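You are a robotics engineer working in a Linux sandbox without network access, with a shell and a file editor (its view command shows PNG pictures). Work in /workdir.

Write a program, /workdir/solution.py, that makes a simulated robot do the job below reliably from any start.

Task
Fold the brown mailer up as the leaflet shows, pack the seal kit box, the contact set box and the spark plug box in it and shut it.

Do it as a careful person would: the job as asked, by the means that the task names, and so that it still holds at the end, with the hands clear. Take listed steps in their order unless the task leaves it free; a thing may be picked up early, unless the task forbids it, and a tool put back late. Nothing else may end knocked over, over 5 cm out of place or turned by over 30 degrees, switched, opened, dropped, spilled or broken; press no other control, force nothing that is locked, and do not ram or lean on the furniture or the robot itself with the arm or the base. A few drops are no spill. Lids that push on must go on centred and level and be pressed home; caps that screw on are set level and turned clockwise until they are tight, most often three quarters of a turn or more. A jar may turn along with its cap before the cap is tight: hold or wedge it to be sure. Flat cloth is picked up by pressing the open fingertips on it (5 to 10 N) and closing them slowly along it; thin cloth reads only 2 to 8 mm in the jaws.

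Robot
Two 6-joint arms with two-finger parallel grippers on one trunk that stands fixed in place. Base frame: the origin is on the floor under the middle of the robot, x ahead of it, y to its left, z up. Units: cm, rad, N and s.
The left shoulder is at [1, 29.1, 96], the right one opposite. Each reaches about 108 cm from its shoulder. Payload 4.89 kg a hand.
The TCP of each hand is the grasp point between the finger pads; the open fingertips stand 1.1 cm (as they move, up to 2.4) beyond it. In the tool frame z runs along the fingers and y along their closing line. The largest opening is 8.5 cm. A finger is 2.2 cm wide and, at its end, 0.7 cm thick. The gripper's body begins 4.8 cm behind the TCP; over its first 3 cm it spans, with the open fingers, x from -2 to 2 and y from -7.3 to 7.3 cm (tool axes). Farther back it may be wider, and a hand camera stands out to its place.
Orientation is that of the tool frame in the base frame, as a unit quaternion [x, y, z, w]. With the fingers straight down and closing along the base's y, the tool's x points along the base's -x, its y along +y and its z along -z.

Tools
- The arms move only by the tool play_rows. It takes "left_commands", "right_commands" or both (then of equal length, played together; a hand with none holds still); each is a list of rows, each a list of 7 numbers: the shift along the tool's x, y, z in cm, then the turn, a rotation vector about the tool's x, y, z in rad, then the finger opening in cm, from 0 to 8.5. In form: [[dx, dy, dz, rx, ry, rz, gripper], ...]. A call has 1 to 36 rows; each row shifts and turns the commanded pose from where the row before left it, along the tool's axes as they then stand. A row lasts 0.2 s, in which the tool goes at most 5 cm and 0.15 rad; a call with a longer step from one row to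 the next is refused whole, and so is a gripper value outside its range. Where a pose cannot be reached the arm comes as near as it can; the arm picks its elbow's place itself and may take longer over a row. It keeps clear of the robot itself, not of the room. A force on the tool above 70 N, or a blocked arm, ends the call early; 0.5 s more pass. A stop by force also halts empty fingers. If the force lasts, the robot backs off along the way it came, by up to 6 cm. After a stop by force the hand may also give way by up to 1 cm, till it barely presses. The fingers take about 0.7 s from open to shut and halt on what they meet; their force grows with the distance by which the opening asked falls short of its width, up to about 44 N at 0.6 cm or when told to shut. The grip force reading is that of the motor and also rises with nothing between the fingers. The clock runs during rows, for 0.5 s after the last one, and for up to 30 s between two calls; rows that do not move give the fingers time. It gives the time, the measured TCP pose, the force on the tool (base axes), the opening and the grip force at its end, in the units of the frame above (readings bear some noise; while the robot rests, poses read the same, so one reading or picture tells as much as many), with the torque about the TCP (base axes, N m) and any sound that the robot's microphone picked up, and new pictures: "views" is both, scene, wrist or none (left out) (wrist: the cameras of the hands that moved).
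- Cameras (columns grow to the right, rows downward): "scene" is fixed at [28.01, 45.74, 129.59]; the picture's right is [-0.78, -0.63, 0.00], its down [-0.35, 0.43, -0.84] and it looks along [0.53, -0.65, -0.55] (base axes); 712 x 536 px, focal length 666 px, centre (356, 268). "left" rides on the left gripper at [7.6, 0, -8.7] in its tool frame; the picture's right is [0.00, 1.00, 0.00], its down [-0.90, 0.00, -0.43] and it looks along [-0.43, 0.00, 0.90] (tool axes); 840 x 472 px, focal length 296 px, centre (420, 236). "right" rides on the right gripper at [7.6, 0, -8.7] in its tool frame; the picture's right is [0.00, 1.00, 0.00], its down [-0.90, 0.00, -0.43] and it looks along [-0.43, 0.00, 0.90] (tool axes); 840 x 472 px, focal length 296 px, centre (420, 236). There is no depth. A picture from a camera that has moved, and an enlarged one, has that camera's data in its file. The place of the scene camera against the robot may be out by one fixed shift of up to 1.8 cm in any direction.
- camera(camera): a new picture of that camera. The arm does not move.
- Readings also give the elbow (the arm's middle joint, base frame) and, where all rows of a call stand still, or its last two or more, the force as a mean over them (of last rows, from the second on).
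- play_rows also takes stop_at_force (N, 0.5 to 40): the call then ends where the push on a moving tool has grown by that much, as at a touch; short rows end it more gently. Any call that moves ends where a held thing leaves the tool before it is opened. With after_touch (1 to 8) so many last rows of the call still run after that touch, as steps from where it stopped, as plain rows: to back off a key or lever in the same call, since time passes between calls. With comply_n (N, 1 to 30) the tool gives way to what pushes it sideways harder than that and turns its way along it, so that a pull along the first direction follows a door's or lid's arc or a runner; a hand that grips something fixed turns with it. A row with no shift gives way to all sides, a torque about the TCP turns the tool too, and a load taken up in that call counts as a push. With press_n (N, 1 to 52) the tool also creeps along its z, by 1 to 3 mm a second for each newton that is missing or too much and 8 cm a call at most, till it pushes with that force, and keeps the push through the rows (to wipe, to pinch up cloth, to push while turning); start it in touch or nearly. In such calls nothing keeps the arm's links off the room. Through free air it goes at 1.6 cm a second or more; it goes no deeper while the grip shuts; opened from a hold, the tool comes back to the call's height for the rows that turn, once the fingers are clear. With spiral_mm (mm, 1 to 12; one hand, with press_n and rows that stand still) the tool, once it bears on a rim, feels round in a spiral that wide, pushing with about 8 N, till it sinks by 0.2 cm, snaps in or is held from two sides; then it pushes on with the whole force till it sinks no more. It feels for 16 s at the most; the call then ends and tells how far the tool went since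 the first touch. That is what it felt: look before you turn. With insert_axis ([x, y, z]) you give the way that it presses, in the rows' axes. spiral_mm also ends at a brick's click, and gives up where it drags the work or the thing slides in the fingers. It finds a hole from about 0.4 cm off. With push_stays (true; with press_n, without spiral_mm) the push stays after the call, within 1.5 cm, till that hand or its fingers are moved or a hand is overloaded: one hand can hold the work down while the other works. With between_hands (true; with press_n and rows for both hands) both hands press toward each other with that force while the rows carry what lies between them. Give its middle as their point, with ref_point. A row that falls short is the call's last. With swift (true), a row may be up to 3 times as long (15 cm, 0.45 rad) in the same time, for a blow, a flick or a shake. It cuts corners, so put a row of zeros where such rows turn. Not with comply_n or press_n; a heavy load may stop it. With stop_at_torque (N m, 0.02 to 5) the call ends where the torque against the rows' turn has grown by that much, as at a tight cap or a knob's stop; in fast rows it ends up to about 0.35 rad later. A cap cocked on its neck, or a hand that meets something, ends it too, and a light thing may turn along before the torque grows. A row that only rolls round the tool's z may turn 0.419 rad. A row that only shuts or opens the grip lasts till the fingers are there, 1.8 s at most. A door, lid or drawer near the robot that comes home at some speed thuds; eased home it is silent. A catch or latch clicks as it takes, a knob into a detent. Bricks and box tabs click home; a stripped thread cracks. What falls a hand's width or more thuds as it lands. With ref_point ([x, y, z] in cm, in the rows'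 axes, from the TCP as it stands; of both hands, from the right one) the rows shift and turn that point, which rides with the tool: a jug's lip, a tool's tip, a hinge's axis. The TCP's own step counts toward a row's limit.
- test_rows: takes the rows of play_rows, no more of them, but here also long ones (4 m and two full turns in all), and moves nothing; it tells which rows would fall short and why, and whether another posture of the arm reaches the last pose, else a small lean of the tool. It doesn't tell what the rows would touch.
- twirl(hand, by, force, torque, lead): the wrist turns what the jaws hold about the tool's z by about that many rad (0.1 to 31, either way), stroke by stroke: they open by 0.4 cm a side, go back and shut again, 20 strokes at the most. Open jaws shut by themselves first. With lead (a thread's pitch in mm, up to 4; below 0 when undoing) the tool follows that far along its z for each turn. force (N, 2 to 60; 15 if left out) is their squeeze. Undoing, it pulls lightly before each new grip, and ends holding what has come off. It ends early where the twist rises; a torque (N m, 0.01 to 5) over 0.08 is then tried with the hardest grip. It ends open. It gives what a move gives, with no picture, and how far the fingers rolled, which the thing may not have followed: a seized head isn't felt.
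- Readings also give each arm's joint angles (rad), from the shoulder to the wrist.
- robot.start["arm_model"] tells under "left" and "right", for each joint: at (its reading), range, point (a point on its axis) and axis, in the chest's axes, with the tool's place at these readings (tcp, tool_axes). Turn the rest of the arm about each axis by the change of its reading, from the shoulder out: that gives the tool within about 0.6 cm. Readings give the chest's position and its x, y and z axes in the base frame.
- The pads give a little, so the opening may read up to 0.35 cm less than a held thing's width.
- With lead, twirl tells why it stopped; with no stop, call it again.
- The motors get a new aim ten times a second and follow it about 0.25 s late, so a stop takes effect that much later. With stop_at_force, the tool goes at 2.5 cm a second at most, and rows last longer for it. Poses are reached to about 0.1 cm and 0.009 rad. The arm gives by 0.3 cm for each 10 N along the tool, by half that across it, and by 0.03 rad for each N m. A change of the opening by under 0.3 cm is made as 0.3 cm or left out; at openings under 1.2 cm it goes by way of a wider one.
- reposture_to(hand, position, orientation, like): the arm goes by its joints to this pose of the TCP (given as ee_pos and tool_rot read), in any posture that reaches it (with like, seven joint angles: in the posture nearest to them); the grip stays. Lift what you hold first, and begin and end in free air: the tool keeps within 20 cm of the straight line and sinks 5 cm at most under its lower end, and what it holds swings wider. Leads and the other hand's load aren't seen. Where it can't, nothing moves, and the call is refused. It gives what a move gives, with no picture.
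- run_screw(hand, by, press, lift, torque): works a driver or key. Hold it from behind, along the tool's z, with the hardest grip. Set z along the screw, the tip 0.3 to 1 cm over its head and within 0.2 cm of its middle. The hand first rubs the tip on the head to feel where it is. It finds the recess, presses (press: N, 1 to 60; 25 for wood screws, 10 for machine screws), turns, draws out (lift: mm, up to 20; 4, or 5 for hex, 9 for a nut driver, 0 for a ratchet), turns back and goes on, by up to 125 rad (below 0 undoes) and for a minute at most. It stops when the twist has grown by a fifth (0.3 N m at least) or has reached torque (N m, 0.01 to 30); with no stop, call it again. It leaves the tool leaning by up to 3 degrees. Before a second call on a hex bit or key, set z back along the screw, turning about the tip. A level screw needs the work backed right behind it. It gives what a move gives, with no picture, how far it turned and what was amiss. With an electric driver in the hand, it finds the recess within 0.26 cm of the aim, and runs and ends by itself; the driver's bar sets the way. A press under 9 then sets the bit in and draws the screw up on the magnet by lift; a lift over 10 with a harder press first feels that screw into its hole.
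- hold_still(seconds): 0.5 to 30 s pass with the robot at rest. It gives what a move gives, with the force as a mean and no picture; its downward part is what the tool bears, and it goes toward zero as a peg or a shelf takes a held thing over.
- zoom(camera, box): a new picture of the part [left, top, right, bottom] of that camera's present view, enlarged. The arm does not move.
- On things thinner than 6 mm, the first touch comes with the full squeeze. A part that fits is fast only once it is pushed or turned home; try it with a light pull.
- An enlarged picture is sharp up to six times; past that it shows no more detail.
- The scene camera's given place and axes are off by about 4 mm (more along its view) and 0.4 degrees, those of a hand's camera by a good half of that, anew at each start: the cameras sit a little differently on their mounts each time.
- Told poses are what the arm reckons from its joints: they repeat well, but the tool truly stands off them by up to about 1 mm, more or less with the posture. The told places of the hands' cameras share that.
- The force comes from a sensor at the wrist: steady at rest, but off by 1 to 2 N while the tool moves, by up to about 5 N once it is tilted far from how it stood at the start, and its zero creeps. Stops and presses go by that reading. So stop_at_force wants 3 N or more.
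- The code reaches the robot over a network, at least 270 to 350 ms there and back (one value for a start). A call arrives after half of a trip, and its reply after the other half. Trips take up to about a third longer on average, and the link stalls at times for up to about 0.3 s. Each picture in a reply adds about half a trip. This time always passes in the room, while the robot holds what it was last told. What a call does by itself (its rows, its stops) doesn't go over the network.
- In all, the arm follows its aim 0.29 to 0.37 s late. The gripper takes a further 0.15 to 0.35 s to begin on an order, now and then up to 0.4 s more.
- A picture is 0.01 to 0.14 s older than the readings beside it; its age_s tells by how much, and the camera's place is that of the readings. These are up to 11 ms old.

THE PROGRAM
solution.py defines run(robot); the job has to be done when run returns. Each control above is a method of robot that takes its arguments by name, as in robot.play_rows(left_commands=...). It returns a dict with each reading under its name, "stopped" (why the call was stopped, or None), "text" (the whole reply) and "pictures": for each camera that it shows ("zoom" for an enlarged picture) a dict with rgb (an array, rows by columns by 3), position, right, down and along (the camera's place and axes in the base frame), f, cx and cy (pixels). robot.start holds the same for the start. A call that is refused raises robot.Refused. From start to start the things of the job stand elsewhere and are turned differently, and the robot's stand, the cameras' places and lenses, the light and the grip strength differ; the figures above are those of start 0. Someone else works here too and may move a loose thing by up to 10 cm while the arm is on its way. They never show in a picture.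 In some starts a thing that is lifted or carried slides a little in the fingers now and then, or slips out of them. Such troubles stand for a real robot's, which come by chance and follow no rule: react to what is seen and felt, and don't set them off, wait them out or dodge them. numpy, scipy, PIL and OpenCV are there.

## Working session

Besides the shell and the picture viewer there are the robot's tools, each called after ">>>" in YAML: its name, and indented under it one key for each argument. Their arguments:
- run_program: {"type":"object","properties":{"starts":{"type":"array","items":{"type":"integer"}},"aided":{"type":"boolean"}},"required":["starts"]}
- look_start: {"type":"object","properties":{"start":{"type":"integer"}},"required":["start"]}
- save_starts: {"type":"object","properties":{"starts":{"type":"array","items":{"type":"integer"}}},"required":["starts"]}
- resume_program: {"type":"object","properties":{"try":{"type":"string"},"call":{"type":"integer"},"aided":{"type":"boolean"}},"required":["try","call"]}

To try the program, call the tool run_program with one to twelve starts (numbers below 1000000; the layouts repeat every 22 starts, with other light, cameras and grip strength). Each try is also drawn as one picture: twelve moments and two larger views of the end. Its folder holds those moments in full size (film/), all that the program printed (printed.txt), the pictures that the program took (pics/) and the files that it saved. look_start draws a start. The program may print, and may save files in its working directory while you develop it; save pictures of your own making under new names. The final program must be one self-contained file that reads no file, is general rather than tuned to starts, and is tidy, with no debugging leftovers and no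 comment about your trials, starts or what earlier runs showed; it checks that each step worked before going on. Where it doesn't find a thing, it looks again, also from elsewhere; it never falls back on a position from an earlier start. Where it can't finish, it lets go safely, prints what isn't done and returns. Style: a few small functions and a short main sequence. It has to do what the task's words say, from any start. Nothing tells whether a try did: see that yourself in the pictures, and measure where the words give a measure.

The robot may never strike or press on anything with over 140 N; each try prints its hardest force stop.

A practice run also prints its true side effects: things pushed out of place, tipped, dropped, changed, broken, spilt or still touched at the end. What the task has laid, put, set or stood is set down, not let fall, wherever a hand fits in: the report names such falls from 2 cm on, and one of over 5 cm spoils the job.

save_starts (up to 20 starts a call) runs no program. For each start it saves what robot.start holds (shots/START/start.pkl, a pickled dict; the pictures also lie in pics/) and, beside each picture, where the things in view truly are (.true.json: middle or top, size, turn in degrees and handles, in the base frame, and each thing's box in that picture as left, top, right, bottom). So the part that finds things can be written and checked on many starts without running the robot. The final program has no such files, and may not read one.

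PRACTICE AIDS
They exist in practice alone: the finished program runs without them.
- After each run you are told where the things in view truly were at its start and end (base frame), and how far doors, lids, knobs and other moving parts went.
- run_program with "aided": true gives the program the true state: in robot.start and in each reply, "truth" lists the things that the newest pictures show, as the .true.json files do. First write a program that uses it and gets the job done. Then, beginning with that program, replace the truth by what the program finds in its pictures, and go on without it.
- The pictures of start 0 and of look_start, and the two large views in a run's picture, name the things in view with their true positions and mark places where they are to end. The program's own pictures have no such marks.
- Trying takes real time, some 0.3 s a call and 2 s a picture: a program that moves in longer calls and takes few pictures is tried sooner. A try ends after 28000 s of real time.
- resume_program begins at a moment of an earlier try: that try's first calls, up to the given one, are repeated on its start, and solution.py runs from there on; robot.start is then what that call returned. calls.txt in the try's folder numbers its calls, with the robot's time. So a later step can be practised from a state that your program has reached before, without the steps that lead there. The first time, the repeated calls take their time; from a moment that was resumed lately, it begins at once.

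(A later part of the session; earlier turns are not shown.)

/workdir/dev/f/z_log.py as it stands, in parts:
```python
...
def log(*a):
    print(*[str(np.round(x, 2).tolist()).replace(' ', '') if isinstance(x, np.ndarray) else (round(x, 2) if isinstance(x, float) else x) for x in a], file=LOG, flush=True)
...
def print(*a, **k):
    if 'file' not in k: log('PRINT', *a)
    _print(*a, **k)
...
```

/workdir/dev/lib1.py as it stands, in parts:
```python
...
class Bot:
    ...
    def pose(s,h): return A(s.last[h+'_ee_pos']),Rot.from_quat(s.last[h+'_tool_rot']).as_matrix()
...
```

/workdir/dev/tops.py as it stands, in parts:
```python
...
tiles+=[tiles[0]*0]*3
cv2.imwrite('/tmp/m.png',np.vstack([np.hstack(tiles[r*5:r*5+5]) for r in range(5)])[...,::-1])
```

```bash
cd /workdir/runs; cat > ../dev/lg.sh <<'E'
#!/bin/sh
# lg.sh RUNDIR FROM_PATTERN [TO_PATTERN]
sed -n "/$2/,/${3:-ZZZZZ}/p" /workdir/runs/$1/log.txt | sed -e 's/ [LR] F\[[^]]*\] *$//' -e 's/stopped in row/STOP/; s/the force on the tool changed by as much.*/felt/; s/the commanded pose.*//' | cut -c1-170
E
chmod +x ../dev/lg.sh; ../dev/lg.sh 032_start20 'start_walls:2' 'stale'; ../dev/lg.sh 032_start20 'roll_side:8' | grep -v '^[0-9]* straighten' | head -150
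```

```text
68 start_walls:22 t119 L [-13.5,2.0,8.2] F[0,0,0] R [10.0,2.1,5.7] F[-1,1,2] 
71 start_walls:23 t122 L F[0,0,0] R [10.1,2.1,0.8] F[-3,-2,28] 
72 lift_edge:8 t124 L [-13.5,2.0,0.1] F[-1,1,3]
73 lift_edge:9 t126 L [-12.5,2.0,0.1] F[-8,-1,2]
74 lift_edge:10 t131 L [-10.8,2.0,7.5] F[-10,1,3]
75 lift_edge:11 t134 L [-13.5,2.0,0.3] F[0,0,1]
76 lift_edge:12 t138 L [-10.5,2.0,1.1] F[-2,-1,1]
77 start_walls:25 t142 L [4.7,1.9,16.2] F[-2,1,1]
78 start_walls:26 t145 L [-10.0,2.9,1.4] F[0,0,1]
79 start_walls:27 t149 L F[-1,0,1] R [3.2,1.1,4.1] F[1,1,2] 
80 start_walls:28 t152 L F[-2,0,1] R [1.4,1.1,0.5] F[-6,-2,30] 
81 start_walls:29 t156 L [-7.1,3.0,5.0] F[-4,0,-1]
82 start_walls:30 t159 L [-8.0,24.0,16.2] F[0,0,0]
83 start_walls:31 t161 L F[-1,0,0] R [0.4,-3.0,12.4] F[0,1,1] 
84 _look:1 t163 L [-2.6,22.0,25.1] F[0,0,0] R [-3.4,-21.9,25.1] F[1,1,0] 
    [61.7,4.0,1.0]  | stale: front back
139 roll_side:8 t289 L [-8.1,20.0,14.1] F[0,0,0] R [0.0,-4.0,10.1] F[1,1,1] 
142 roll_side:9 t293 L F[0,0,0] R [0.0,-3.2,0.7] F[-2,0,25] 
145 lift_edge:8 t307 L [-0.1,24.0,0.1] F[0,1,2]
146 lift_edge:9 t310 L [-0.0,23.0,0.1] F[-1,11,3]
147 lift_edge:10 t313 L [-0.0,21.2,4.1] F[0,4,2]
148 lift_edge:11 t315 L [-0.1,24.0,0.1] F[0,0,0]
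149 lift_edge:12 t318 L [-0.0,21.1,1.1] F[1,1,0]
150 raise_side:12 t321 L [-0.0,16.0,5.8] F[1,2,-1]
151 raise_side:13 t325 L [0.0,7.3,6.8] F[0,2,2]
152 raise_side:16 t327 L [-0.1,9.1,14.1] F[0,0,0]
153 roll_side:14 t330 L [-1.0,20.5,5.7] F[1,0,0] g4.11/0
154 roll_side:15 t335 L [-1.0,8.4,4.0] F[0,-1,3] g4.14/1
155 roll_side:16 t338 L [-1.0,9.6,3.4] F[-1,-2,2] g3.59/1
156 roll_side:17 t340 L [-0.9,9.5,3.3] F[0,-4,0] g1.85/1
157 roll_side:19 t342 L [-1.0,9.5,3.3] F[-1,-3,1] g0.93/23
158 roll_side:24 t346 L F[0,1,1] g0.93/23 R [3.0,9.5,6.4] F[-2,0,18] 
159 roll_side:26 t348 L [-1.0,9.6,3.4] F[-1,0,0] g2.63/0
160 roll_side:27 t351 L F[-1,0,1] g2.63/0 R [2.0,0.1,11.5] F[0,1,1]  heard: click, click
161 roll_side:28 t354 L [-8.1,24.1,16.1] F[0,0,0]
162 _look:1 t356 L [-2.7,22.1,25.0] F[0,0,0] R [-3.5,-21.9,25.1] F[0,1,0] 
    [61.9,4.1,1.0] frontE=90 inner=99 top=80 outer=90 backE=90 frontER=89 | stale:
166 roll_side:8 t360 L [-0.0,4.1,10.0] F[0,1,0] R [-8.0,-19.9,14.0] F[0,1,0] 
169 roll_side:9 t364 L [-0.0,3.4,0.7] F[-3,2,28]
170 lift_edge:8 t368 L F[-3,1,27] R [0.0,-23.9,0.0] F[-1,2,3] 
171 lift_edge:9 t371 L F[-3,2,28] R [0.1,-23.0,0.1] F[-1,-11,2] 
172 lift_edge:10 t374 L F[-4,2,28] R [0.1,-21.3,4.2] F[-1,-6,4] 
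173 lift_edge:11 t376 L F[-3,1,28] R [0.0,-23.9,0.1] F[0,0,0] 
174 lift_edge:12 t380 L F[-3,2,28] R [0.1,-20.9,1.1] F[1,0,1] 
175 raise_side:12 t382 L F[-3,1,27] R [0.0,-15.9,5.7] F[0,-1,1] 
176 raise_side:13 t386 L F[-3,1,27] R [0.0,-7.2,6.8] F[0,-2,2] 
177 raise_side:16 t389 L F[-3,2,28] R [-0.0,-9.0,14.1] F[0,1,0] 
178 roll_side:14 t391 L F[-3,2,28] R [-0.9,-20.4,5.7] F[1,0,2] g4.11/0 
179 roll_side:15 t396 L F[-2,1,28] R [-0.9,-8.3,3.9] F[0,1,2] g4.14/0 
180 roll_side:16 t399 L F[-2,2,28] R [-0.9,-9.4,3.4] F[1,2,1] g3.66/1 
181 roll_side:17 t402 L F[-3,1,27] R [-0.9,-9.0,3.3] F[4,13,-2] g2.11/7 
182 roll_side:19 t405 L F[-2,1,27] R [-0.9,-9.3,3.5] F[1,6,4] g1.55/21 
183 roll_side:22 t407 L F[-3,1,29] R [-0.8,-9.4,3.8] F[2,2,-9] g0.93/23 
184 roll_side:24 t411 L [3.1,-9.4,6.4] F[0,2,20] R F[0,-1,-10] g0.96/23 
185 roll_side:26 t413 L F[0,3,14] R [-0.9,-9.5,4.1] F[2,0,0] g2.63/0  heard: click, click
186 roll_side:27 t415 L [1.9,0.1,11.4] F[1,0,0] R F[2,0,0] g2.63/0 
187 roll_side:28 t418 L F[1,0,0] R [-7.9,-24.0,16.1] F[0,1,0] 
188 _look:1 t420 L [-2.7,22.2,25.1] F[0,0,-1] R [-3.3,-22.0,25.0] F[0,0,0] 
    [61.9,4.0,1.0] frontE=90 inner=99 top=80 outer=90 frontER=90 topR=92 innerR=87 outerR=90 | stale:
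192 pick:8 t424 L F[0,0,0] R [9.5,-38.1,10.1] F[-1,0,0] g6.88/0 
    seal kit box [72.0,-34.0,180.0]
194 pick:16 t426 L F[0,0,0] R [9.5,-38.1,4.7] F[0,0,1] g6.88/0 
195 pick:17 t428 L F[0,0,0] R [9.5,-38.1,1.1] F[0,1,0] g6.88/0 
196 pick:18 t430 L F[0,0,0] R [9.5,-38.1,0.6] F[0,0,0] g4.48/6 
197 pick:20 t432 L F[0,0,0] R [9.6,-38.2,4.1] F[0,0,-1] g4.48/6 
198 pack:11 t435 L F[0,0,0] R [3.6,-17.7,4.4] F[0,0,0] g4.48/6 
199 pack:13 t436 L F[0,0,0] R [3.6,-17.7,7.9] F[-1,1,0] g4.48/6 
200 pack:15 t438 L F[0,0,0] R [0.4,-2.4,7.9] F[0,0,0] g4.48/6 
202 set_down:2 t441 L F[0,0,0] R [0.4,-2.5,2.1] F[0,1,0] g4.48/6 
203 set_down:3 t443 L F[0,0,0] R [0.4,-2.5,0.9] F[0,1,0] g4.44/6 STOP 5 (right hand): felt
204 set_down:6 t445 L F[0,0,0] R [0.4,-2.5,1.0] F[-1,1,0] g5.11/0 
205 set_down:7 t446 L F[0,0,0] R [0.4,-2.5,4.2] F[0,0,0] g5.11/0 
206 pack:23 t450 L F[0,0,0] R [0.4,-1.2,1.5] F[0,1,0] 
207 pack:25 t453 L F[0,0,0] R [-1.0,0.0,15.1] F[0,0,0] g6.03/0 
    seal kit box [62.2,-1.4,180.0]
209 _look:1 t457 L [-2.7,22.0,25.0] F[0,1,0] R [-3.3,-21.8,25.1] F[0,0,0] 
    [61.9,4.0,1.0] frontE=90 inner=99 top=80 outer=90 frontER=90 topR=92 innerR=87 outerR=90 | stale:
213 pick:8 t462 L F[0,0,0] R [18.3,-26.1,10.0] F[0,0,0] g6.36/0 
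    contact set box [80.6,-21.9,-91.0]
215 pick:16 t464 L F[0,1,0] R [18.4,-26.1,4.5] F[-1,0,1] g6.36/0 
216 pick:17 t466 L F[0,1,0] R [18.4,-26.1,1.0] F[0,1,1] g6.36/0 
217 pick:18 t468 L F[0,1,0] R [18.4,-26.1,0.6] F[0,0,1] g3.96/7 
218 pick:20 t470 L F[-1,0,0] R [18.4,-26.1,4.0] F[0,1,-1] g3.96/6 
219 pack:11 t473 L F[0,0,0] R [6.6,-17.3,4.4] F[0,1,-1] g3.96/6 
220 pack:13 t474 L F[-1,0,0] R [6.5,-17.3,7.8] F[-1,0,0] g3.96/6 
221 pack:15 t477 L F[-1,1,0] R [0.4,2.5,7.9] F[0,1,0] g3.96/5 
223 _look:1 t480 L [-2.7,22.0,25.0] F[0,1,0] R [-3.3,-22.0,25.2] F[0,0,0] g3.96/6 
    [62.1,5.3,7.0] frontE=90 lid=-16 inner=99 top=80 outer=90 backE=90 frontER=90 topR=92 | stale:
227 pack:15 t485 L F[0,0,0] R [0.4,2.6,7.9] F[-1,0,0] g3.96/6 
229 set_down:2 t487 L F[-1,0,0] R [0.4,2.6,2.1] F[0,1,0] g3.96/5 
230 set_down:3 t489 L F[0,0,0] R [0.4,2.6,0.8] F[0,0,0] g3.96/6 STOP 5 (right hand): felt
231 set_down:6 t490 L F[0,0,0] R [0.4,2.6,0.9] F[0,0,0] g4.62/0 
232 set_down:7 t492 L F[0,0,0] R [0.4,2.6,4.1] F[0,0,0] g4.62/0 
233 pack:23 t496 L F[0,0,0] R [0.4,1.6,1.6] F[0,1,0] 
234 pack:25 t499 L F[0,0,0] R [-1.1,0.1,15.0] F[0,0,0] g6.03/0 
    contact set box [61.7,11.0,-172.0]
236 _look:1 t502 L [-0.3,22.1,25.0] F[-1,1,0] R [-5.7,-21.5,24.9] F[0,0,0] 
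    [62.1,5.3,7.0] frontE=90 inner=99 top=80 outer=90 backE=90 frontER=90 topR=92 outerR=90 | stale:
240 pick:8 t507 L [18.5,33.0,9.9] F[0,1,0] g4.81/0
    spark plug box [76.5,40.3,89.0]
242 pick:16 t509 L [18.5,32.9,4.4] F[0,0,0] g4.81/0
243 pick:17 t512 L [18.5,32.9,0.9] F[0,1,0] g4.81/0
244 pick:18 t514 L [18.5,32.9,0.6] F[0,1,0] g2.41/6
245 pick:20 t515 L [18.5,32.9,4.1] F[0,0,-1] g2.41/7
246 pack:11 t518 L [6.5,16.5,4.4] F[0,0,0] g2.37/7
247 pack:13 t520 L [6.5,16.5,7.9] F[0,0,-1] g2.37/6
248 pack:15 t522 L [0.3,0.2,7.9] F[0,1,0] g2.37/7
250 _look:1 t525 L [-0.3,22.2,25.0] F[0,1,-1] g2.37/7 R [-5.7,-21.4,25.0] F[0,0,0] 
    [63.0,4.2,-1.0] frontE=90 top=80 outer=90 backER=90 frontER=90 topR=92 innerR=87 outerR=90 | stale:
254 pack:15 t529 L [0.3,0.1,7.9] F[0,0,0] g2.37/6
256 set_down:2 t531 L [0.3,0.2,2.2] F[0,0,0] g2.37/6
257 set_down:3 t533 L [0.3,0.2,0.9] F[0,0,0] g2.41/7 R F[0,0,0] STOP 5 (left hand): felt
258 set_down:6 t535 L [0.3,0.2,1.0] F[0,0,0] g3.03/0
259 set_down:7 t537 L [0.3,0.2,4.2] F[0,0,0] g3.03/0
260 pack:25 t539 L [-1.0,0.0,15.1] F[0,0,0] g6.03/0
    spark plug box [63.2,4.4,179.0]
262 _look:1 t542 L [-3.4,22.0,25.1] F[0,0,0] R [-2.6,-22.0,25.0] F[0,0,0] 
    [63.0,4.2,-1.0] frontE=90 inner=99 top=80 outer=90 frontER=90 topR=92 innerR=87 outerR=90 | stale:
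266 crease_flaps:13 t547 L [13.0,6.0,25.0] F[0,0,1] R [9.4,-15.5,17.9] F[1,1,3] g7.07/0 
269 crease_flaps:15 t551 L F[1,0,1] R [8.1,-7.5,13.9] F[1,0,3] g7.07/0 
270 crease_flaps:16 t553 L F[1,0,0] R [8.1,-6.9,13.5] F[1,1,3] g0.33/18 
271 crease_flaps:18 t555 L [12.6,-0.1,18.9] F[0,0,0] R F[1,1,3] g0.30/18 
272 crease_flaps:19 t558 L [5.0,-0.1,16.7] F[2,2,4] R F[-1,1,3] g0.37/19 
273 crease_flaps:20 t563 L [7.6,10.3,11.7] F[1,1,0] g4.00/0 R F[1,1,3] g0.33/18 
274 crease_flaps:22 t565 L [7.5,10.1,11.7] F[-1,0,4] g0.33/18 R F[2,1,4] g0.33/18 
275 crease_flaps:23 t567 L F[0,0,3] g0.33/18 R [8.1,-6.9,13.5] F[1,1,3] g2.00/0 
276 crease_flaps:24 t570 L F[0,0,4] g0.33/18 R [7.5,-10.1,11.6] F[1,1,2] g2.00/0 
277 crease_flaps:25 t571 L F[-1,1,4] g0.33/18 R [7.5,-10.1,11.6] F[1,0,3] g0.33/18 
278 crease_flaps:27 t578 L [6.5,9.8,12.1] F[0,1,8] g0.30/18 R [6.4,-9.7,11.9] F[2,-1,2] g0.33/18 
279 crease_flaps:28 t580 L [6.5,9.8,12.1] F[1,1,1] g2.48/0 R [6.4,-9.7,11.9] F[1,1,2] g2.48/0 
280 crease_flaps:29 t582 L [4.1,13.9,18.3] F[1,1,1] g2.48/0 R [4.0,-13.9,18.2] F[1,1,1] g2.48/0 
281 _look:1 t586 L [-3.4,21.9,25.1] F[1,0,0] R [-2.7,-22.0,24.9] F[0,0,0] 
    [63.0,4.2,-1.0] tuck=55 frontE=90 wingR=44 inner=99 top=80 outer=90 wing=44 frontER=90 topR=92 innerR=87 outerR=90 | stale:
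285 shut_lid:19 t591 L [7.2,17.1,14.0] F[0,1,0] g3.00/0 R [7.2,-17.1,13.9] F[0,1,3] g3.00/0 
288 shut_lid:20 t594 L [7.0,11.6,13.2] F[1,1,0] g3.00/0 R [6.9,-11.6,13.2] F[1,1,4] g3.00/0 
289 shut_lid:21 t596 L [6.9,8.3,13.2] F[1,3,-1] g3.03/1 R [6.9,-8.2,13.2] F[1,-2,3] g3.00/0 
290 shut_lid:22 t600 L [0.5,8.7,8.1] F[2,0,3] g3.03/1 R [0.4,-8.7,8.1] F[2,1,4] g3.03/1 
291 shut_lid:24 t605 L [-2.3,-0.0,14.6] F[0,0,1] g3.59/0 R F[2,0,4] g3.03/1 
292 shut_lid:26 t607 L [-4.3,0.0,11.8] F[0,0,2] g3.59/0 R F[2,0,3] g3.00/0 
293 shut_lid:27 t613 L F[-1,0,2] g3.59/0 R [6.6,-0.0,3.7] F[3,1,2] 
294 shut_lid:28 t617 L [-3.2,-0.1,8.4] F[-2,-1,5] g3.81/6
295 shut_lid:30 t619 L [-4.5,-0.0,8.1] F[0,0,1] g3.51/0 R F[1,0,2] STOP 4 (left hand): the held thing left the tool; 
PRINT Not done, from this step on: STOP 4 (left hand): the held thing left the tool; 
296 let_go:7 t621 L [-4.5,-0.0,8.3] F[0,0,1] g5.00/0 R [6.5,-0.0,3.7] F[1,1,2] 
297 let_go:11 t623 L [-5.8,0.0,24.0] F[0,1,0] g5.00/0 R [8.9,-5.0,24.2] F[0,1,2] 
```

```bash
cd /workdir/runs; ../dev/lg.sh 032_start13 'start_walls:22' 'stale'; ../dev/lg.sh 032_start13 'roll_side:8' | grep -v straighten; echo ======16;  ../dev/lg.sh 032_start16 'pick:8' 'slide_blank' ; ../dev/lg.sh 032_start16 'lift_edge:9' | grep -E 'lift_edge:(9|10|12)|roll_side:(1[5-9]|2)' ; ../dev/lg.sh 032_start16 'outerR=' | head -40
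```

```text
48 start_walls:22 t83 L [-13.4,2.0,8.1] F[0,0,0] R [10.0,2.0,5.6] F[0,0,1] 
51 start_walls:23 t86 L F[0,0,0] R [10.1,2.0,0.7] F[-2,-1,27] 
52 lift_edge:8 t89 L [-13.4,2.0,0.0] F[0,0,0]
53 lift_edge:9 t91 L [-12.5,2.0,-0.0] F[-10,-1,2]
54 lift_edge:10 t96 L [-10.8,2.0,7.4] F[-12,1,3]
55 lift_edge:11 t99 L [-13.5,2.0,0.2] F[-1,0,0]
56 lift_edge:12 t102 L [-10.5,2.0,1.2] F[-1,0,0]
57 start_walls:25 t106 L [4.7,2.0,16.1] F[0,-1,0]
58 start_walls:26 t109 L [-10.0,3.0,1.3] F[0,-1,1]
59 start_walls:27 t113 L F[0,-1,1] R [3.2,1.0,4.2] F[-1,-1,1] 
60 start_walls:28 t116 L F[-1,-1,1] R [1.4,0.9,0.5] F[-8,-4,28] 
61 start_walls:29 t120 L [-7.2,3.0,4.9] F[-3,-2,0]
62 start_walls:30 t124 L [-8.0,24.0,16.1] F[0,0,0]
63 start_walls:31 t126 L F[1,0,0] R [0.5,-3.0,12.5] F[-1,0,0] 
64 _look:1 t129 L [-2.5,22.1,25.1] F[0,0,0] R [-3.3,-22.0,25.1] F[0,0,-1] 
    [62.3,4.0,1.0]  | stale: front back
119 roll_side:8 t253 L [-8.0,20.0,14.1] F[0,0,0] R [0.1,-3.9,10.0] F[-1,0,0] 
122 roll_side:9 t257 L F[0,0,0] R [0.0,-3.3,0.7] F[-6,-3,26] 
125 lift_edge:8 t272 L [-0.0,24.0,0.0] F[1,1,2]
126 lift_edge:9 t274 L [-0.0,23.1,0.0] F[-1,14,3]
127 lift_edge:10 t278 L [0.0,21.3,4.3] F[-5,12,10]
128 lift_edge:11 t280 L [0.0,23.9,0.1] F[0,0,0]
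129 lift_edge:12 t283 L [0.0,20.9,1.0] F[1,0,0]
130 raise_side:12 t286 L [-0.0,15.9,5.8] F[1,2,1]
131 raise_side:13 t290 L [0.1,7.2,6.7] F[0,1,3]
132 raise_side:16 t292 L [0.0,8.9,14.1] F[0,0,0]
133 roll_side:14 t295 L [-0.9,20.4,5.6] F[1,-1,1] g4.12/0
134 roll_side:15 t301 L [-0.8,8.3,4.1] F[0,1,5] g4.40/2
135 roll_side:16 t303 L [-0.7,9.0,3.7] F[0,-2,2] g3.75/1 R F[-2,0,3] STOP 6 (left hand): the held thing left the tool; 
PRINT Not done, from this step on: STOP 6 (left hand): the held thing left the tool; 
136 let_go:7 t305 L [-0.6,9.1,3.7] F[0,-1,1] g5.27/0 R [0.2,-3.3,0.7] F[-1,0,3] 
137 let_go:11 t308 L [-1.6,9.1,23.9] F[0,0,0] g5.27/0 R [-0.1,-6.8,23.7] F[-2,0,0] 
======16
16 pick:8 t26 L F[0,-1,-1] R [26.9,-18.4,10.1] F[0,0,0] g6.97/0 
    seal kit box [83.4,-14.2,-84.0]
18 pick:16 t28 L F[-1,-1,-1] R [26.9,-18.4,4.6] F[0,0,0] g6.97/0 
19 pick:17 t30 L F[-1,-1,-1] R [26.8,-18.4,1.1] F[0,0,0] g6.97/0 
20 pick:18 t32 L F[-1,-1,0] R [26.8,-18.4,0.5] F[0,0,0] g4.50/5 
21 pick:20 t34 L F[-1,-1,-1] R [26.8,-18.4,4.0] F[0,0,-1] g4.50/5 
22 put_aside:5 t37 L F[-1,-1,-1] R [26.0,-27.6,4.1] F[0,0,-1] g4.50/5 
23 set_down:2 t38 L F[0,-1,-1] R [26.0,-27.7,1.7] F[0,1,-1] g4.50/6 
24 set_down:3 t40 L F[-1,-1,-1] R [26.0,-27.6,0.5] F[0,-1,1] g4.50/5 STOP 5 (right hand): felt
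25 set_down:6 t42 L F[-1,-1,-1] R [26.0,-27.6,0.8] F[0,0,0] g6.11/0 
26 set_down:7 t44 L F[-1,-1,-1] R [26.0,-27.6,4.0] F[1,0,-1] g6.11/0 
27 _look:1 t46 L [-1.9,22.2,25.0] F[-1,-1,0] R [-4.2,-21.9,25.1] F[1,0,-1] 
    [55.6,2.8,3.0]  | stale:
31 pick:8 t52 L [21.5,18.6,9.9] F[-1,-1,0] g4.84/0
    spark plug box [76.1,22.4,-86.0]
33 pick:16 t53 L [21.5,18.6,4.3] F[0,-1,1] g4.84/0
34 pick:17 t56 L [21.5,18.6,0.9] F[0,0,1] g4.84/0
35 pick:18 t58 L [21.5,18.6,0.6] F[0,0,1] g2.39/6
36 pick:20 t59 L [21.5,18.6,4.1] F[0,0,-1] g2.17/0 R F[0,0,-1] STOP 2 (left hand): the held thing left the tool; 
PRINT move the spark plug box out of the way: STOP 2 (left hand): the held thing left the tool; 
37 let_go:7 t61 L [21.5,18.6,4.2] F[-1,0,-1] g3.63/0 R [-4.1,-21.9,25.1] F[0,0,-1] 
38 let_go:11 t64 L [21.5,18.6,23.8] F[0,-1,-1] g3.63/0 R [-4.1,-21.9,25.1] F[0,0,-1] 
39 _look:1 t67 L [-1.9,22.2,25.0] F[-1,-1,0] R [-4.1,-21.9,25.1] F[1,0,-1] 
    [55.6,2.8,3.0]  | stale:
43 pick:8 t72 L [21.7,18.5,9.9] F[1,-1,0] g4.84/0
    spark plug box [76.2,22.4,-87.0]
45 pick:16 t74 L [21.7,18.5,4.5] F[0,0,1] g4.84/0
46 pick:17 t76 L [21.7,18.6,1.0] F[0,-1,0] g4.84/0
47 pick:18 t78 L [21.7,18.6,0.7] F[-1,0,0] g2.39/7
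48 pick:20 t79 L [21.6,18.6,4.2] F[0,0,-1] g2.39/7
49 put_aside:5 t83 L [25.9,26.4,4.2] F[-1,-1,0] g2.39/7
50 set_down:2 t84 L [25.9,26.4,2.0] F[-1,0,-1] g2.39/7
51 set_down:3 t86 L [25.9,26.4,0.7] F[0,0,1] g2.39/7 R F[1,0,-1] STOP 5 (left hand): felt
52 set_down:6 t88 L [25.9,26.4,0.8] F[0,0,0] g4.03/0
53 set_down:7 t90 L [25.9,26.4,4.0] F[0,-1,-1] g4.03/0
54 _look:1 t92 L [-2.0,22.2,25.0] F[-1,0,0] R [-4.1,-21.9,25.1] F[0,0,0] 
    [55.6,2.8,3.0]  | stale:
58 slide_blank:16 t97 L [7.8,17.1,5.2] F[0,-1,0] R [-7.8,-17.2,5.2] F[0,0,0] 
199 pick:8 t436 L F[0,0,-1] R [21.0,-25.8,10.1] F[1,-1,0] g6.97/0 
    seal kit box [82.9,-23.5,-179.0]
201 pick:16 t438 L F[0,0,0] R [21.1,-25.8,4.7] F[1,0,0] g6.97/0 
202 pick:17 t440 L F[0,1,0] R [21.0,-25.8,1.1] F[1,0,0] g6.97/0 
203 pick:18 t442 L F[0,1,0] R [21.0,-25.8,0.5] F[1,0,0] g4.50/5 
204 pick:20 t443 L F[0,0,0] R [21.0,-25.7,4.1] F[1,-1,-1] g4.50/5 
205 pack:11 t445 L F[0,0,0] R [7.4,-17.8,4.5] F[1,0,0] g4.50/5 
206 pack:13 t447 L F[0,0,0] R [7.4,-17.7,7.9] F[1,0,-1] g4.50/5 
207 pack:15 t449 L F[0,0,0] R [0.4,-2.5,8.0] F[2,-1,0] g4.50/5 
209 _look:1 t452 L [-2.6,22.0,25.1] F[0,0,0] R [-3.3,-22.0,25.3] F[0,0,0] g4.50/6 
    [55.2,15.9,-13.0] outer=90 top=80 inner=100 frontE=90 backE=90 front=90 lid=-14 back=91 | stale:
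213 pack:15 t456 L F[0,0,0] R [0.4,-2.4,8.0] F[1,0,0] g4.43/5 
215 set_down:2 t459 L F[0,0,0] R [0.4,-2.5,2.2] F[2,0,-1] g4.43/5 
216 set_down:3 t460 L F[0,0,0] R [0.5,-2.4,0.9] F[3,1,2] g4.43/5 
217 set_down:6 t462 L F[0,0,0] R [0.5,-2.4,0.8] F[1,0,0] g5.12/0 
218 set_down:7 t464 L F[0,0,-1] R [0.4,-2.4,4.0] F[1,0,0] g5.12/0 
219 pack:23 t466 L F[0,0,0] R [0.4,-1.7,3.8] F[1,0,0]  right hand out of reach, approached as far as the arm can: row 2 (row 2: the arm would meet the other arm; short by
220 pack:25 t467 L F[0,0,0] R [0.4,-1.7,4.2] F[1,0,0]  right hand out of reach, approached as far as the arm can: row 1 (row 1: the arm would meet the other arm; short by
PRINT pack the seal kit box: the right hand fell short of its aim
221 let_go:7 t469 L [1.4,8.5,25.2] F[0,0,0] R [0.4,-1.7,4.2] F[1,0,0] 
222 let_go:11 t470 L [1.4,8.5,25.2] F[0,0,-1] R [0.4,-1.7,4.2] F[1,0,0]  right hand out of reach, approached as far as the arm can: row 1 (row 1: the arm would meet the o
PRINT Not done, from this step on: the right hand fell short of its aim
223 let_go:7 t471 L [1.4,8.5,25.2] F[0,0,0] R [0.4,-1.7,4.2] F[1,0,0] 
224 let_go:11 t472 L [1.4,8.5,25.2] F[0,0,0] R [0.4,-1.7,4.2] F[1,0,0]  right hand out of reach, approached as far as the arm can: row 1 (row 1: the arm would meet the ot
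Traceback (most recent call last):
  File "solution.py", line 810, in attempt
    action()
    ~~~~~~^^
  File "solution.py", line 852, in <lambda>
    attempt(job, f"pack the {name}", lambda: pack(job, name), lambda: packed(job, name), 5)
                                             ~~~~^^^^^^^^^^^
  File "solution.py", line 595, in pack
    arms.play({hand: [at((0, put / 2, 10), tool(), arms.grip[hand]), at((-1, 0, 15), tool(), 6)]})
    ~~~~~~~~~^^^^^^^^^^^^^^^^^^^^^^^^^^^^^^^^^^^^^^^^^^^^^^^^^^^^^^^^^^^^^^^^^^^^^^^^^^^^^^^^^^^^^
  File "solution.py", line 221, in play
    raise Trouble(f"the {hand} hand fell short of its aim")
<run_path>.Trouble: the right hand fell short of its aim

During handling of the above exception, another exception occurred:

Traceback (most recent call last):
  File "solution.py", line 863, in run
    fill_and_shut(job)
    ~~~~~~~~~~~~~^^^^^
  File "solution.py", line 852, in fill_and_shut
    attempt(job, f"pack the {name}", lambda: pack(job, name), lambda: packed(job, name), 5)
    ~~~~~~~^^^^^^^^^^^^^^^^^^^^^^^^^^^^^^^^^^^^^^^^^^^^^^^^^^^^^^^^^^^^^^^^^^^^^^^^^^^^^^^^
  File "solution.py", line 813, in attempt
    job.arms.let_go()
    ~~~~~~~~~~~~~~~^^
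  File "solution.py", line 243, in let_go
    self.play(ways, ROOM)
    ~~~~~~~~~^^^^^^^^^^^^
  File "solution.py", line 221, in play
    raise Trouble(f"the {hand} hand fell short of its aim")
<run_path>.Trouble: the right hand fell short of its aim

During handling of the above exception, another exception occurred:

Traceback (most recent call last):
  File "solution.py", line 928, in run
    try: _run(Spy(robot))
         ~~~~^^^^^^^^^^^^
  File "solution.py", line 867, in run
    job.arms.let_go()
    ~~~~~~~~~~~~~~~^^
  File "solution.py", line 243, in let_go
    self.play(ways, ROOM)
    ~~~~~~~~~^^^^^^^^^^^^
  File "solution.py", line 221, in play
    raise Trouble(f"the {hand} hand fell short of its aim")
<run_path>.Trouble: the right hand fell short of its aim

80 lift_edge:9 t136 L [-12.5,2.1,0.1] F[-15,0,7]
81 lift_edge:10 t141 L [-10.8,2.1,7.4] F[-14,2,3]
83 lift_edge:12 t148 L [-10.4,2.1,1.1] F[-1,3,-1]
153 lift_edge:9 t319 L [0.1,23.1,0.1] F[1,12,0]
154 lift_edge:10 t323 L [0.1,21.3,4.3] F[-2,10,7]
156 lift_edge:12 t329 L [0.1,21.0,1.2] F[2,1,-1]
161 roll_side:15 t346 L [-0.8,8.3,4.2] F[-1,-1,5] g4.40/1
162 roll_side:16 t349 L [-0.8,9.5,3.5] F[2,1,0] g3.60/1
163 roll_side:17 t351 L [-0.8,9.5,3.4] F[0,0,-2] g1.83/1
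164 roll_side:19 t353 L [-0.8,9.6,3.5] F[2,-2,0] g0.93/35
165 roll_side:24 t357 L F[-3,4,4] g0.93/35 R [3.2,9.4,6.4] F[1,-5,19] 
166 roll_side:26 t359 L [-0.8,9.6,3.5] F[0,3,0] g2.60/0
167 roll_side:27 t361 L F[0,3,0] g2.60/0 R [2.0,-0.0,11.4] F[1,-3,0]  heard: click, click
168 roll_side:28 t364 L [-7.9,24.1,16.1] F[1,-1,0]
178 lift_edge:9 t382 L F[-2,3,26] R [-0.1,-23.0,0.0] F[1,-10,3] 
179 lift_edge:10 t385 L F[-2,3,25] R [-0.1,-21.1,4.0] F[1,-5,3] 
181 lift_edge:12 t391 L F[-2,3,25] R [-0.0,-21.1,1.1] F[0,-5,-1] 
186 roll_side:15 t408 L F[-2,2,25] R [-0.9,-8.4,3.9] F[2,0,1] g4.09/0 
187 roll_side:16 t411 L F[-1,2,25] R [-1.0,-9.6,3.4] F[1,3,0] g3.60/1 
188 roll_side:17 t413 L F[-2,2,25] R [-1.0,-9.1,3.4] F[3,15,0] g2.05/7 
189 roll_side:19 t415 L F[-2,2,25] R [-1.0,-9.2,3.4] F[1,11,0] g1.83/25 
190 roll_side:22 t418 L F[-2,1,26] R [-0.9,-9.5,3.8] F[2,4,-10] g0.93/35 
191 roll_side:24 t422 L [3.2,-9.4,6.3] F[-1,1,17] R F[-1,-1,-10] g0.93/34 
192 roll_side:26 t424 L F[1,3,13] R [-1.0,-9.6,4.1] F[1,1,-1] g2.64/0  heard: click, click
193 roll_side:27 t426 L [2.0,-0.0,11.4] F[2,0,-1] R F[1,1,-1] g2.64/0 
194 roll_side:28 t428 L F[2,0,-1] R [-8.0,-24.0,16.1] F[1,-1,-1] 
    [61.4,1.8,1.0] innerR=89 outer=90 top=80 inner=99 topR=90 frontE=90 outerR=90 frontER=90 | stale:
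199 pick:8 t436 L F[0,0,-1] R [21.0,-25.8,10.1] F[1,-1,0] g6.97/0 
    seal kit box [82.9,-23.5,-179.0]
201 pick:16 t438 L F[0,0,0] R [21.1,-25.8,4.7] F[1,0,0] g6.97/0 
202 pick:17 t440 L F[0,1,0] R [21.0,-25.8,1.1] F[1,0,0] g6.97/0 
203 pick:18 t442 L F[0,1,0] R [21.0,-25.8,0.5] F[1,0,0] g4.50/5 
204 pick:20 t443 L F[0,0,0] R [21.0,-25.7,4.1] F[1,-1,-1] g4.50/5 
205 pack:11 t445 L F[0,0,0] R [7.4,-17.8,4.5] F[1,0,0] g4.50/5 
206 pack:13 t447 L F[0,0,0] R [7.4,-17.7,7.9] F[1,0,-1] g4.50/5 
207 pack:15 t449 L F[0,0,0] R [0.4,-2.5,8.0] F[2,-1,0] g4.50/5 
209 _look:1 t452 L [-2.6,22.0,25.1] F[0,0,0] R [-3.3,-22.0,25.3] F[0,0,0] g4.50/6 
    [55.2,15.9,-13.0] outer=90 top=80 inner=100 frontE=90 backE=90 front=90 lid=-14 back=91 | stale:
213 pack:15 t456 L F[0,0,0] R [0.4,-2.4,8.0] F[1,0,0] g4.43/5 
215 set_down:2 t459 L F[0,0,0] R [0.4,-2.5,2.2] F[2,0,-1] g4.43/5 
216 set_down:3 t460 L F[0,0,0] R [0.5,-2.4,0.9] F[3,1,2] g4.43/5 
217 set_down:6 t462 L F[0,0,0] R [0.5,-2.4,0.8] F[1,0,0] g5.12/0 
218 set_down:7 t464 L F[0,0,-1] R [0.4,-2.4,4.0] F[1,0,0] g5.12/0 
219 pack:23 t466 L F[0,0,0] R [0.4,-1.7,3.8] F[1,0,0]  right hand out of reach, approached as far as the arm can: row 2 (row 2: the arm would meet the other arm; short by
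220 pack:25 t467 L F[0,0,0] R [0.4,-1.7,4.2] F[1,0,0]  right hand out of reach, approached as far as the arm can: row 1 (row 1: the arm would meet the other arm; short by
PRINT pack the seal kit box: the right hand fell short of its aim
221 let_go:7 t469 L [1.4,8.5,25.2] F[0,0,0] R [0.4,-1.7,4.2] F[1,0,0] 
222 let_go:11 t470 L [1.4,8.5,25.2] F[0,0,-1] R [0.4,-1.7,4.2] F[1,0,0]  right hand out of reach, approached as far as the arm can: row 1 (row 1: the arm would meet the o
PRINT Not done, from this step on: the right hand fell short of its aim
223 let_go:7 t471 L [1.4,8.5,25.2] F[0,0,0] R [0.4,-1.7,4.2] F[1,0,0] 
224 let_go:11 t472 L [1.4,8.5,25.2] F[0,0,0] R [0.4,-1.7,4.2] F[1,0,0]  right hand out of reach, approached as far as the arm can: row 1 (row 1: the arm would meet the ot
Traceback (most recent call last):
  File "solution.py", line 810, in attempt
    action()
    ~~~~~~^^
  File "solution.py", line 852, in <lambda>
    attempt(job, f"pack the {name}", lambda: pack(job, name), lambda: packed(job, name), 5)
                                             ~~~~^^^^^^^^^^^
  File "solution.py", line 595, in pack
    arms.play({hand: [at((0, put / 2, 10), tool(), arms.grip[hand]), at((-1, 0, 15), tool(), 6)]})
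    ~~~~~~~~~^^^^^^^^^^^^^^^^^^^^^^^^^^^^^^^^^^^^^^^^^^^^^^^^^^^^^^^^^^^^^^^^^^^^^^^^^^^^^^^^^^^^^
  File "solution.py", line 221, in play
    raise Trouble(f"the {hand} hand fell short of its aim")
<run_path>.Trouble: the right hand fell short of its aim

During handling of the above exception, another exception occurred:
```

```bash
cd /workdir/runs; ../dev/lg.sh 032_start5 'lift_edge:9' | grep -E 'lift_edge:(9|10|12)|roll_side:(1[5-9]|2)' ; ../dev/lg.sh 032_start5 'outerR=' | grep -v 'set_down:[267]' | grep -v 'pick:1[67]' | grep -v crease
```

```text
53 lift_edge:9 t94 L [-12.5,1.9,-0.1] F[-10,0,2]
54 lift_edge:10 t99 L [-10.9,1.9,7.4] F[-11,1,3]
56 lift_edge:12 t106 L [-10.5,1.9,1.0] F[-1,-2,1]
126 lift_edge:9 t288 L [0.0,23.0,-0.0] F[0,11,5]
127 lift_edge:10 t291 L [-0.0,21.4,4.1] F[-2,11,7]
129 lift_edge:12 t298 L [0.0,21.0,1.0] F[-1,2,2]
134 roll_side:15 t315 L [-0.9,8.3,4.0] F[0,0,3] g4.15/0
135 roll_side:16 t318 L [-1.0,9.5,3.3] F[0,-4,2] g3.67/1
136 roll_side:17 t321 L [-0.9,9.5,3.3] F[1,-4,0] g1.85/1
137 roll_side:19 t323 L [-1.0,9.5,3.3] F[2,-2,2] g0.91/38
138 roll_side:24 t327 L F[-1,-1,5] g0.91/38 R [3.0,9.5,6.4] F[-2,0,14] 
139 roll_side:26 t329 L [-0.9,9.5,3.3] F[0,-2,1] g2.59/0
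140 roll_side:27 t331 L F[1,-2,1] g2.59/0 R [1.9,0.0,11.4] F[0,1,-2]  heard: click, click
141 roll_side:28 t333 L [-8.1,24.0,16.0] F[1,0,1]
151 lift_edge:9 t353 L F[-3,1,24] R [-0.2,-23.0,0.1] F[-2,-10,3] 
152 lift_edge:10 t356 L F[-3,1,24] R [-0.2,-21.3,4.2] F[-3,-9,6] 
154 lift_edge:12 t362 L F[-3,1,24] R [-0.1,-21.0,1.1] F[-1,-1,-4] 
159 roll_side:15 t380 L F[-4,0,25] R [-1.0,-8.3,3.9] F[0,0,2] g4.13/1 
160 roll_side:16 t383 L F[-3,1,24] R [-1.1,-9.5,3.5] F[2,1,-2] g3.67/1 
161 roll_side:17 t385 L F[-4,0,25] R [-1.0,-9.0,3.4] F[4,12,-4] g2.04/7 
162 roll_side:19 t387 L F[-3,0,24] R [-1.1,-9.5,3.7] F[1,0,2] g0.96/38 
163 roll_side:24 t391 L [3.0,-9.4,6.2] F[-3,1,16] R F[2,-1,0] g0.96/38 
164 roll_side:26 t394 L F[-2,1,14] R [-1.0,-9.5,3.4] F[2,-2,-3] g2.64/0  heard: click, click
165 roll_side:27 t396 L [1.9,0.1,11.4] F[0,1,1] R F[2,-1,-3] g2.64/0 
166 roll_side:28 t399 L F[0,0,1] R [-8.2,-24.0,16.1] F[0,0,0] 
    [70.6,3.9,0.0] frontER=90 innerR=92 topR=87 outerR=90 frontE=90 inner=99 top=80 outer=90 | stale:
171 pick:8 t407 L F[0,0,0] R [17.9,-23.8,10.2] F[1,0,0] g6.91/0 
    seal kit box [88.6,-19.9,-99.0]
175 pick:18 t414 L F[0,0,0] R [17.9,-23.8,0.6] F[0,0,0] g4.44/9 
176 pick:20 t415 L F[0,0,0] R [17.9,-23.8,4.1] F[0,0,-1] g4.44/8 
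177 pack:11 t418 L F[0,0,0] R [6.7,-17.8,4.4] F[0,0,0] g4.15/0 STOP 11 (right hand): the held thing left the tool; 
PRINT pack the seal kit box: STOP 11 (right hand): the held thing left the tool; 
178 let_go:7 t420 L [-3.2,22.0,25.0] F[0,0,0] R [6.6,-17.8,4.7] F[1,0,0] g5.69/0 
179 let_go:11 t423 L [-3.2,22.0,25.0] F[0,0,0] R [6.6,-17.8,24.1] F[0,0,0] g5.69/0 
180 _look:1 t425 L [-3.1,22.0,25.0] F[0,0,0] R [-3.0,-22.0,25.1] F[1,0,0] 
    [70.7,4.6,4.0] frontER=90 topR=87 outerR=90 frontE=90 inner=99 top=80 outer=90 backE=90 | stale:
184 pick:8 t429 L F[-1,1,0] R [8.3,-21.0,10.1] F[0,0,0] g6.91/0 
    seal kit box [80.5,-15.7,-155.0]
188 pick:18 t435 L F[0,0,0] R [8.4,-20.9,0.6] F[0,0,1] g4.49/7 
189 pick:20 t437 L F[0,1,0] R [8.3,-20.9,4.1] F[0,0,-1] g4.49/7 
190 pack:11 t438 L F[-1,1,0] R [3.2,-17.7,4.4] F[0,0,-1] g4.49/7 
191 pack:13 t440 L F[-1,0,0] R [3.1,-17.6,8.0] F[0,0,0] g4.49/8 
192 pack:15 t442 L F[-1,1,0] R [0.4,-2.4,7.9] F[0,0,0] g4.49/7 
195 set_down:3 t446 L F[-1,0,0] R [0.4,-2.4,0.9] F[0,0,1] g4.49/7 STOP 5 (right hand): felt
198 pack:23 t455 L F[-1,0,0] R [0.3,-1.1,1.6] F[0,0,0] 
199 pack:25 t457 L F[0,0,0] R [-1.0,0.0,15.1] F[0,0,0] g6.00/0 
    seal kit box [71.5,-0.8,-177.0]
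201 _look:1 t461 L [-1.6,22.2,25.1] F[0,0,0] R [-4.5,-21.7,25.1] F[0,0,0] 
    [70.7,4.6,4.0] frontER=90 innerR=92 topR=87 outerR=90 frontE=90 inner=99 top=80 outer=90 | stale:
205 pick:8 t466 L F[0,0,0] R [10.4,-35.0,10.1] F[0,0,0] g6.43/0 
    contact set box [83.5,-29.6,0.0]
209 pick:18 t472 L F[0,0,0] R [10.3,-35.0,0.6] F[1,0,1] g3.96/7 
210 pick:20 t474 L F[0,0,0] R [10.3,-34.9,4.1] F[0,0,0] g3.96/7 
211 pack:11 t476 L F[0,0,0] R [3.8,-17.3,4.5] F[1,0,0] g3.96/7 
212 pack:13 t478 L F[0,0,0] R [3.8,-17.3,8.0] F[1,0,-1] g3.96/7 
213 pack:15 t480 L F[0,0,0] R [0.4,2.6,8.0] F[1,0,0] g3.96/7 
216 set_down:3 t485 L F[0,0,0] R [0.4,2.6,0.9] F[1,0,1] g3.96/7 STOP 5 (right hand): felt
219 pack:23 t493 L F[0,0,0] R [0.4,1.6,1.6] F[1,0,0] 
220 pack:25 t495 L F[0,0,0] R [-1.0,-0.0,15.1] F[0,0,0] g6.05/0 
    contact set box [70.8,10.2,5.0]
222 _look:1 t498 L [-1.4,22.1,24.9] F[0,0,0] R [-4.5,-21.7,25.1] F[0,0,0] 
    [70.8,4.6,4.0] frontER=90 innerR=92 topR=87 outerR=90 frontE=90 inner=99 top=80 outer=90 | stale:
226 pick:8 t503 L [16.5,31.4,9.7] F[-1,0,1] g4.87/0
    spark plug box [85.1,37.1,-81.0]
230 pick:18 t510 L [16.5,31.4,0.4] F[0,0,1] g2.40/7
231 pick:20 t512 L [16.5,31.4,3.9] F[0,0,0] g2.16/0
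232 pack:11 t512 L [16.4,31.2,3.9] F[0,1,0] g2.16/0 R F[0,0,0] STOP 1 (left hand): the held thing left the tool; 
PRINT pack the spark plug box: STOP 1 (left hand): the held thing left the tool; 
233 let_go:7 t514 L [16.4,31.2,4.0] F[0,1,0] g3.67/0 R [-4.6,-21.7,25.1] F[0,0,0] 
234 let_go:11 t517 L [16.4,31.3,23.7] F[0,0,0] g3.67/0 R [-4.6,-21.7,25.1] F[0,0,0] 
235 _look:1 t520 L [-1.4,22.1,24.9] F[0,0,1] R [-4.6,-21.7,25.1] F[0,0,0] 
    [70.8,4.6,4.0] frontER=90 innerR=92 topR=87 outerR=90 frontE=90 inner=99 top=80 outer=90 | stale:
239 pick:8 t526 L [16.2,31.3,9.7] F[0,0,1] g4.80/0
    spark plug box [84.8,36.9,-81.0]
243 pick:18 t532 L [16.3,31.3,0.5] F[1,0,1] g2.35/10
244 pick:20 t534 L [16.3,31.3,4.0] F[0,0,0] g2.35/10
245 pack:11 t537 L [5.9,16.6,4.3] F[-1,0,0] g2.35/10
246 pack:13 t539 L [5.8,16.6,7.8] F[-1,0,-1] g2.35/11
247 pack:15 t541 L [0.5,0.3,7.7] F[0,0,-1] g2.35/11
249 _look:1 t544 L [-1.4,22.2,24.9] F[-1,-1,0] g2.35/11 R [-4.6,-21.7,25.1] F[0,0,0] 
    [71.7,3.4,-4.0] frontER=90 innerR=92 topR=87 outerR=90 frontE=90 top=80 outer=90 backER=90 | stale:
253 pack:15 t549 L [0.5,0.2,7.8] F[-1,0,0] g2.35/10
256 set_down:3 t553 L [0.5,0.3,1.1] F[-1,0,1] g2.35/10 R F[0,0,0] STOP 5 (left hand): felt
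259 pack:25 t559 L [-1.0,-0.0,15.0] F[0,0,0] g6.05/0
    spark plug box [72.3,3.6,-4.0]
261 _look:1 t563 L [-4.6,21.6,25.0] F[0,0,0] R [-1.5,-22.1,25.2] F[0,0,0] 
    [71.7,3.4,-4.0] frontER=90 innerR=92 topR=87 outerR=90 frontE=90 inner=99 top=80 outer=90 | stale:
280 _look:1 t607 L [-4.5,21.7,25.0] F[0,0,0] R [-1.5,-22.1,25.1] F[1,0,0] 
    [71.8,3.4,-4.0] frontER=90 innerR=92 topR=87 outerR=90 frontE=90 inner=99 top=80 outer=90 wing=44 wingR=44 tuck=56 | stale:
284 shut_lid:19 t614 L [6.6,17.1,14.3] F[-2,2,3] g3.00/0 R [7.1,-17.2,13.9] F[-2,-3,-5] g3.00/0  left hand out of reach, approached as far as the arm can: row 16 (row 16:
287 shut_lid:20 t616 L [6.7,11.7,13.3] F[-2,3,2] g3.00/0 R [6.9,-11.6,13.3] F[-1,-4,-5] g3.00/0 
288 shut_lid:21 t619 L [6.9,8.3,13.1] F[-2,5,4] g3.05/1 R [6.9,-8.2,13.3] F[-1,-6,-3] g3.00/0 
289 shut_lid:22 t623 L [0.4,8.6,8.1] F[-1,1,3] g3.00/1 R [0.4,-8.6,8.2] F[1,-2,-3] g3.05/1 
290 shut_lid:24 t628 L [-1.7,-0.6,14.2] F[0,0,1] g3.60/0 R F[0,-2,-3] g3.00/1 
291 shut_lid:26 t630 L [-3.7,-0.6,11.5] F[0,0,4] g3.60/0 R F[0,-1,-5] g3.00/0 
292 shut_lid:27 t636 L F[-1,-2,3] g3.60/1 R [6.6,-0.0,3.7] F[-1,0,-2] 
293 shut_lid:28 t640 L [-2.8,-0.3,8.0] F[-3,-1,6] g3.77/4
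294 shut_lid:30 t642 L [-4.4,-0.4,7.5] F[1,0,3] g3.60/0 R F[-1,0,-2] STOP 6 (left hand): the held thing left the tool; 
PRINT Not done, from this step on: STOP 6 (left hand): the held thing left the tool; 
295 let_go:7 t644 L [-4.4,-0.4,7.7] F[0,0,1] g5.11/0 R [6.6,0.0,3.7] F[-1,0,-2] 
296 let_go:11 t646 L [-4.2,-0.9,23.9] F[0,1,0] g5.11/0 R [8.9,-5.0,24.2] F[-1,0,-2] 
```

```bash
cd /workdir/dev
cat > pm.py <<'E'
"""pm.py RUNDIR n1 n2 ... -> /tmp/m.png ; no numbers: list"""
import sys,pickle,glob,cv2,numpy as np
d='/workdir/runs/'+sys.argv[1]
def load(f):
    P=pickle.load(open(f,'rb')); P['rgb']=cv2.imdecode(P['png'],1); return P
if len(sys.argv)==2:
    print(' '.join('%d%s:%s'%(P['n'],P['hand'][0],P['where'].split(':')[0][:9]) for P in (pickle.load(open(f,'rb')) for f in sorted(glob.glob(d+'/p*.pkl')))))
else:
    ims=[cv2.putText(load(d+'/p%03d.pkl'%int(n))['rgb'][...,::-1].copy(),n,(5,25),0,.9,(0,255,255),2) for n in sys.argv[2:]]
    if len(ims)%2: ims.append(ims[0]*0)
    cv2.imwrite('/tmp/m.png',np.vstack([np.hstack(ims[i:i+2]) for i in range(0,len(ims),2)]))
E
python pm.py 032_start20; python pm.py 032_start20 2 3 85 86 98 99 123 124
```

```text
2l:_look 3r:_look 13l:_look 14r:_look 17r:_find 28l:_look 29r:_look 32l:_in_place 33r:_in_place 38l:_look 39r:_look 42l:_in_place 43r:_in_place 48l:_look 49r:_look 52l:_in_place 53r:_in_place 58l:_look 59r:_look 62l:_calibrat 63r:_calibrat 65l:_calibrat 66r:_calibrat 69l:_in_place 70r:_in_place 85l:_look 86r:_look 89l:_in_place 90r:_in_place 98l:_look 99r:_look 102l:_in_place 103r:_in_place 110l:_look 111r:_look 114l:_in_place 115r:_in_place 123l:_look 124r:_look 127l:_in_place 128r:_in_place 136l:_look 137r:_look 140l:_in_place 141r:_in_place 163l:_look 164r:_look 167l:_in_place 168r:_in_place 189l:_look 190r:_look 193r:_find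 201r:_in_place 208r:_find 210l:_look 211r:_look 214r:_find 222r:_in_place 224l:_look 225r:_look 228r:_in_place 235r:_find 237l:_look 238r:_look 241l:_find 249l:_in_place 251l:_look 252r:_look 255l:_in_place 261l:_find 263l:_look 264r:_look 267l:_in_place 268r:_in_place 282l:_look 283r:_look 286l:_in_place 287r:_in_place
```

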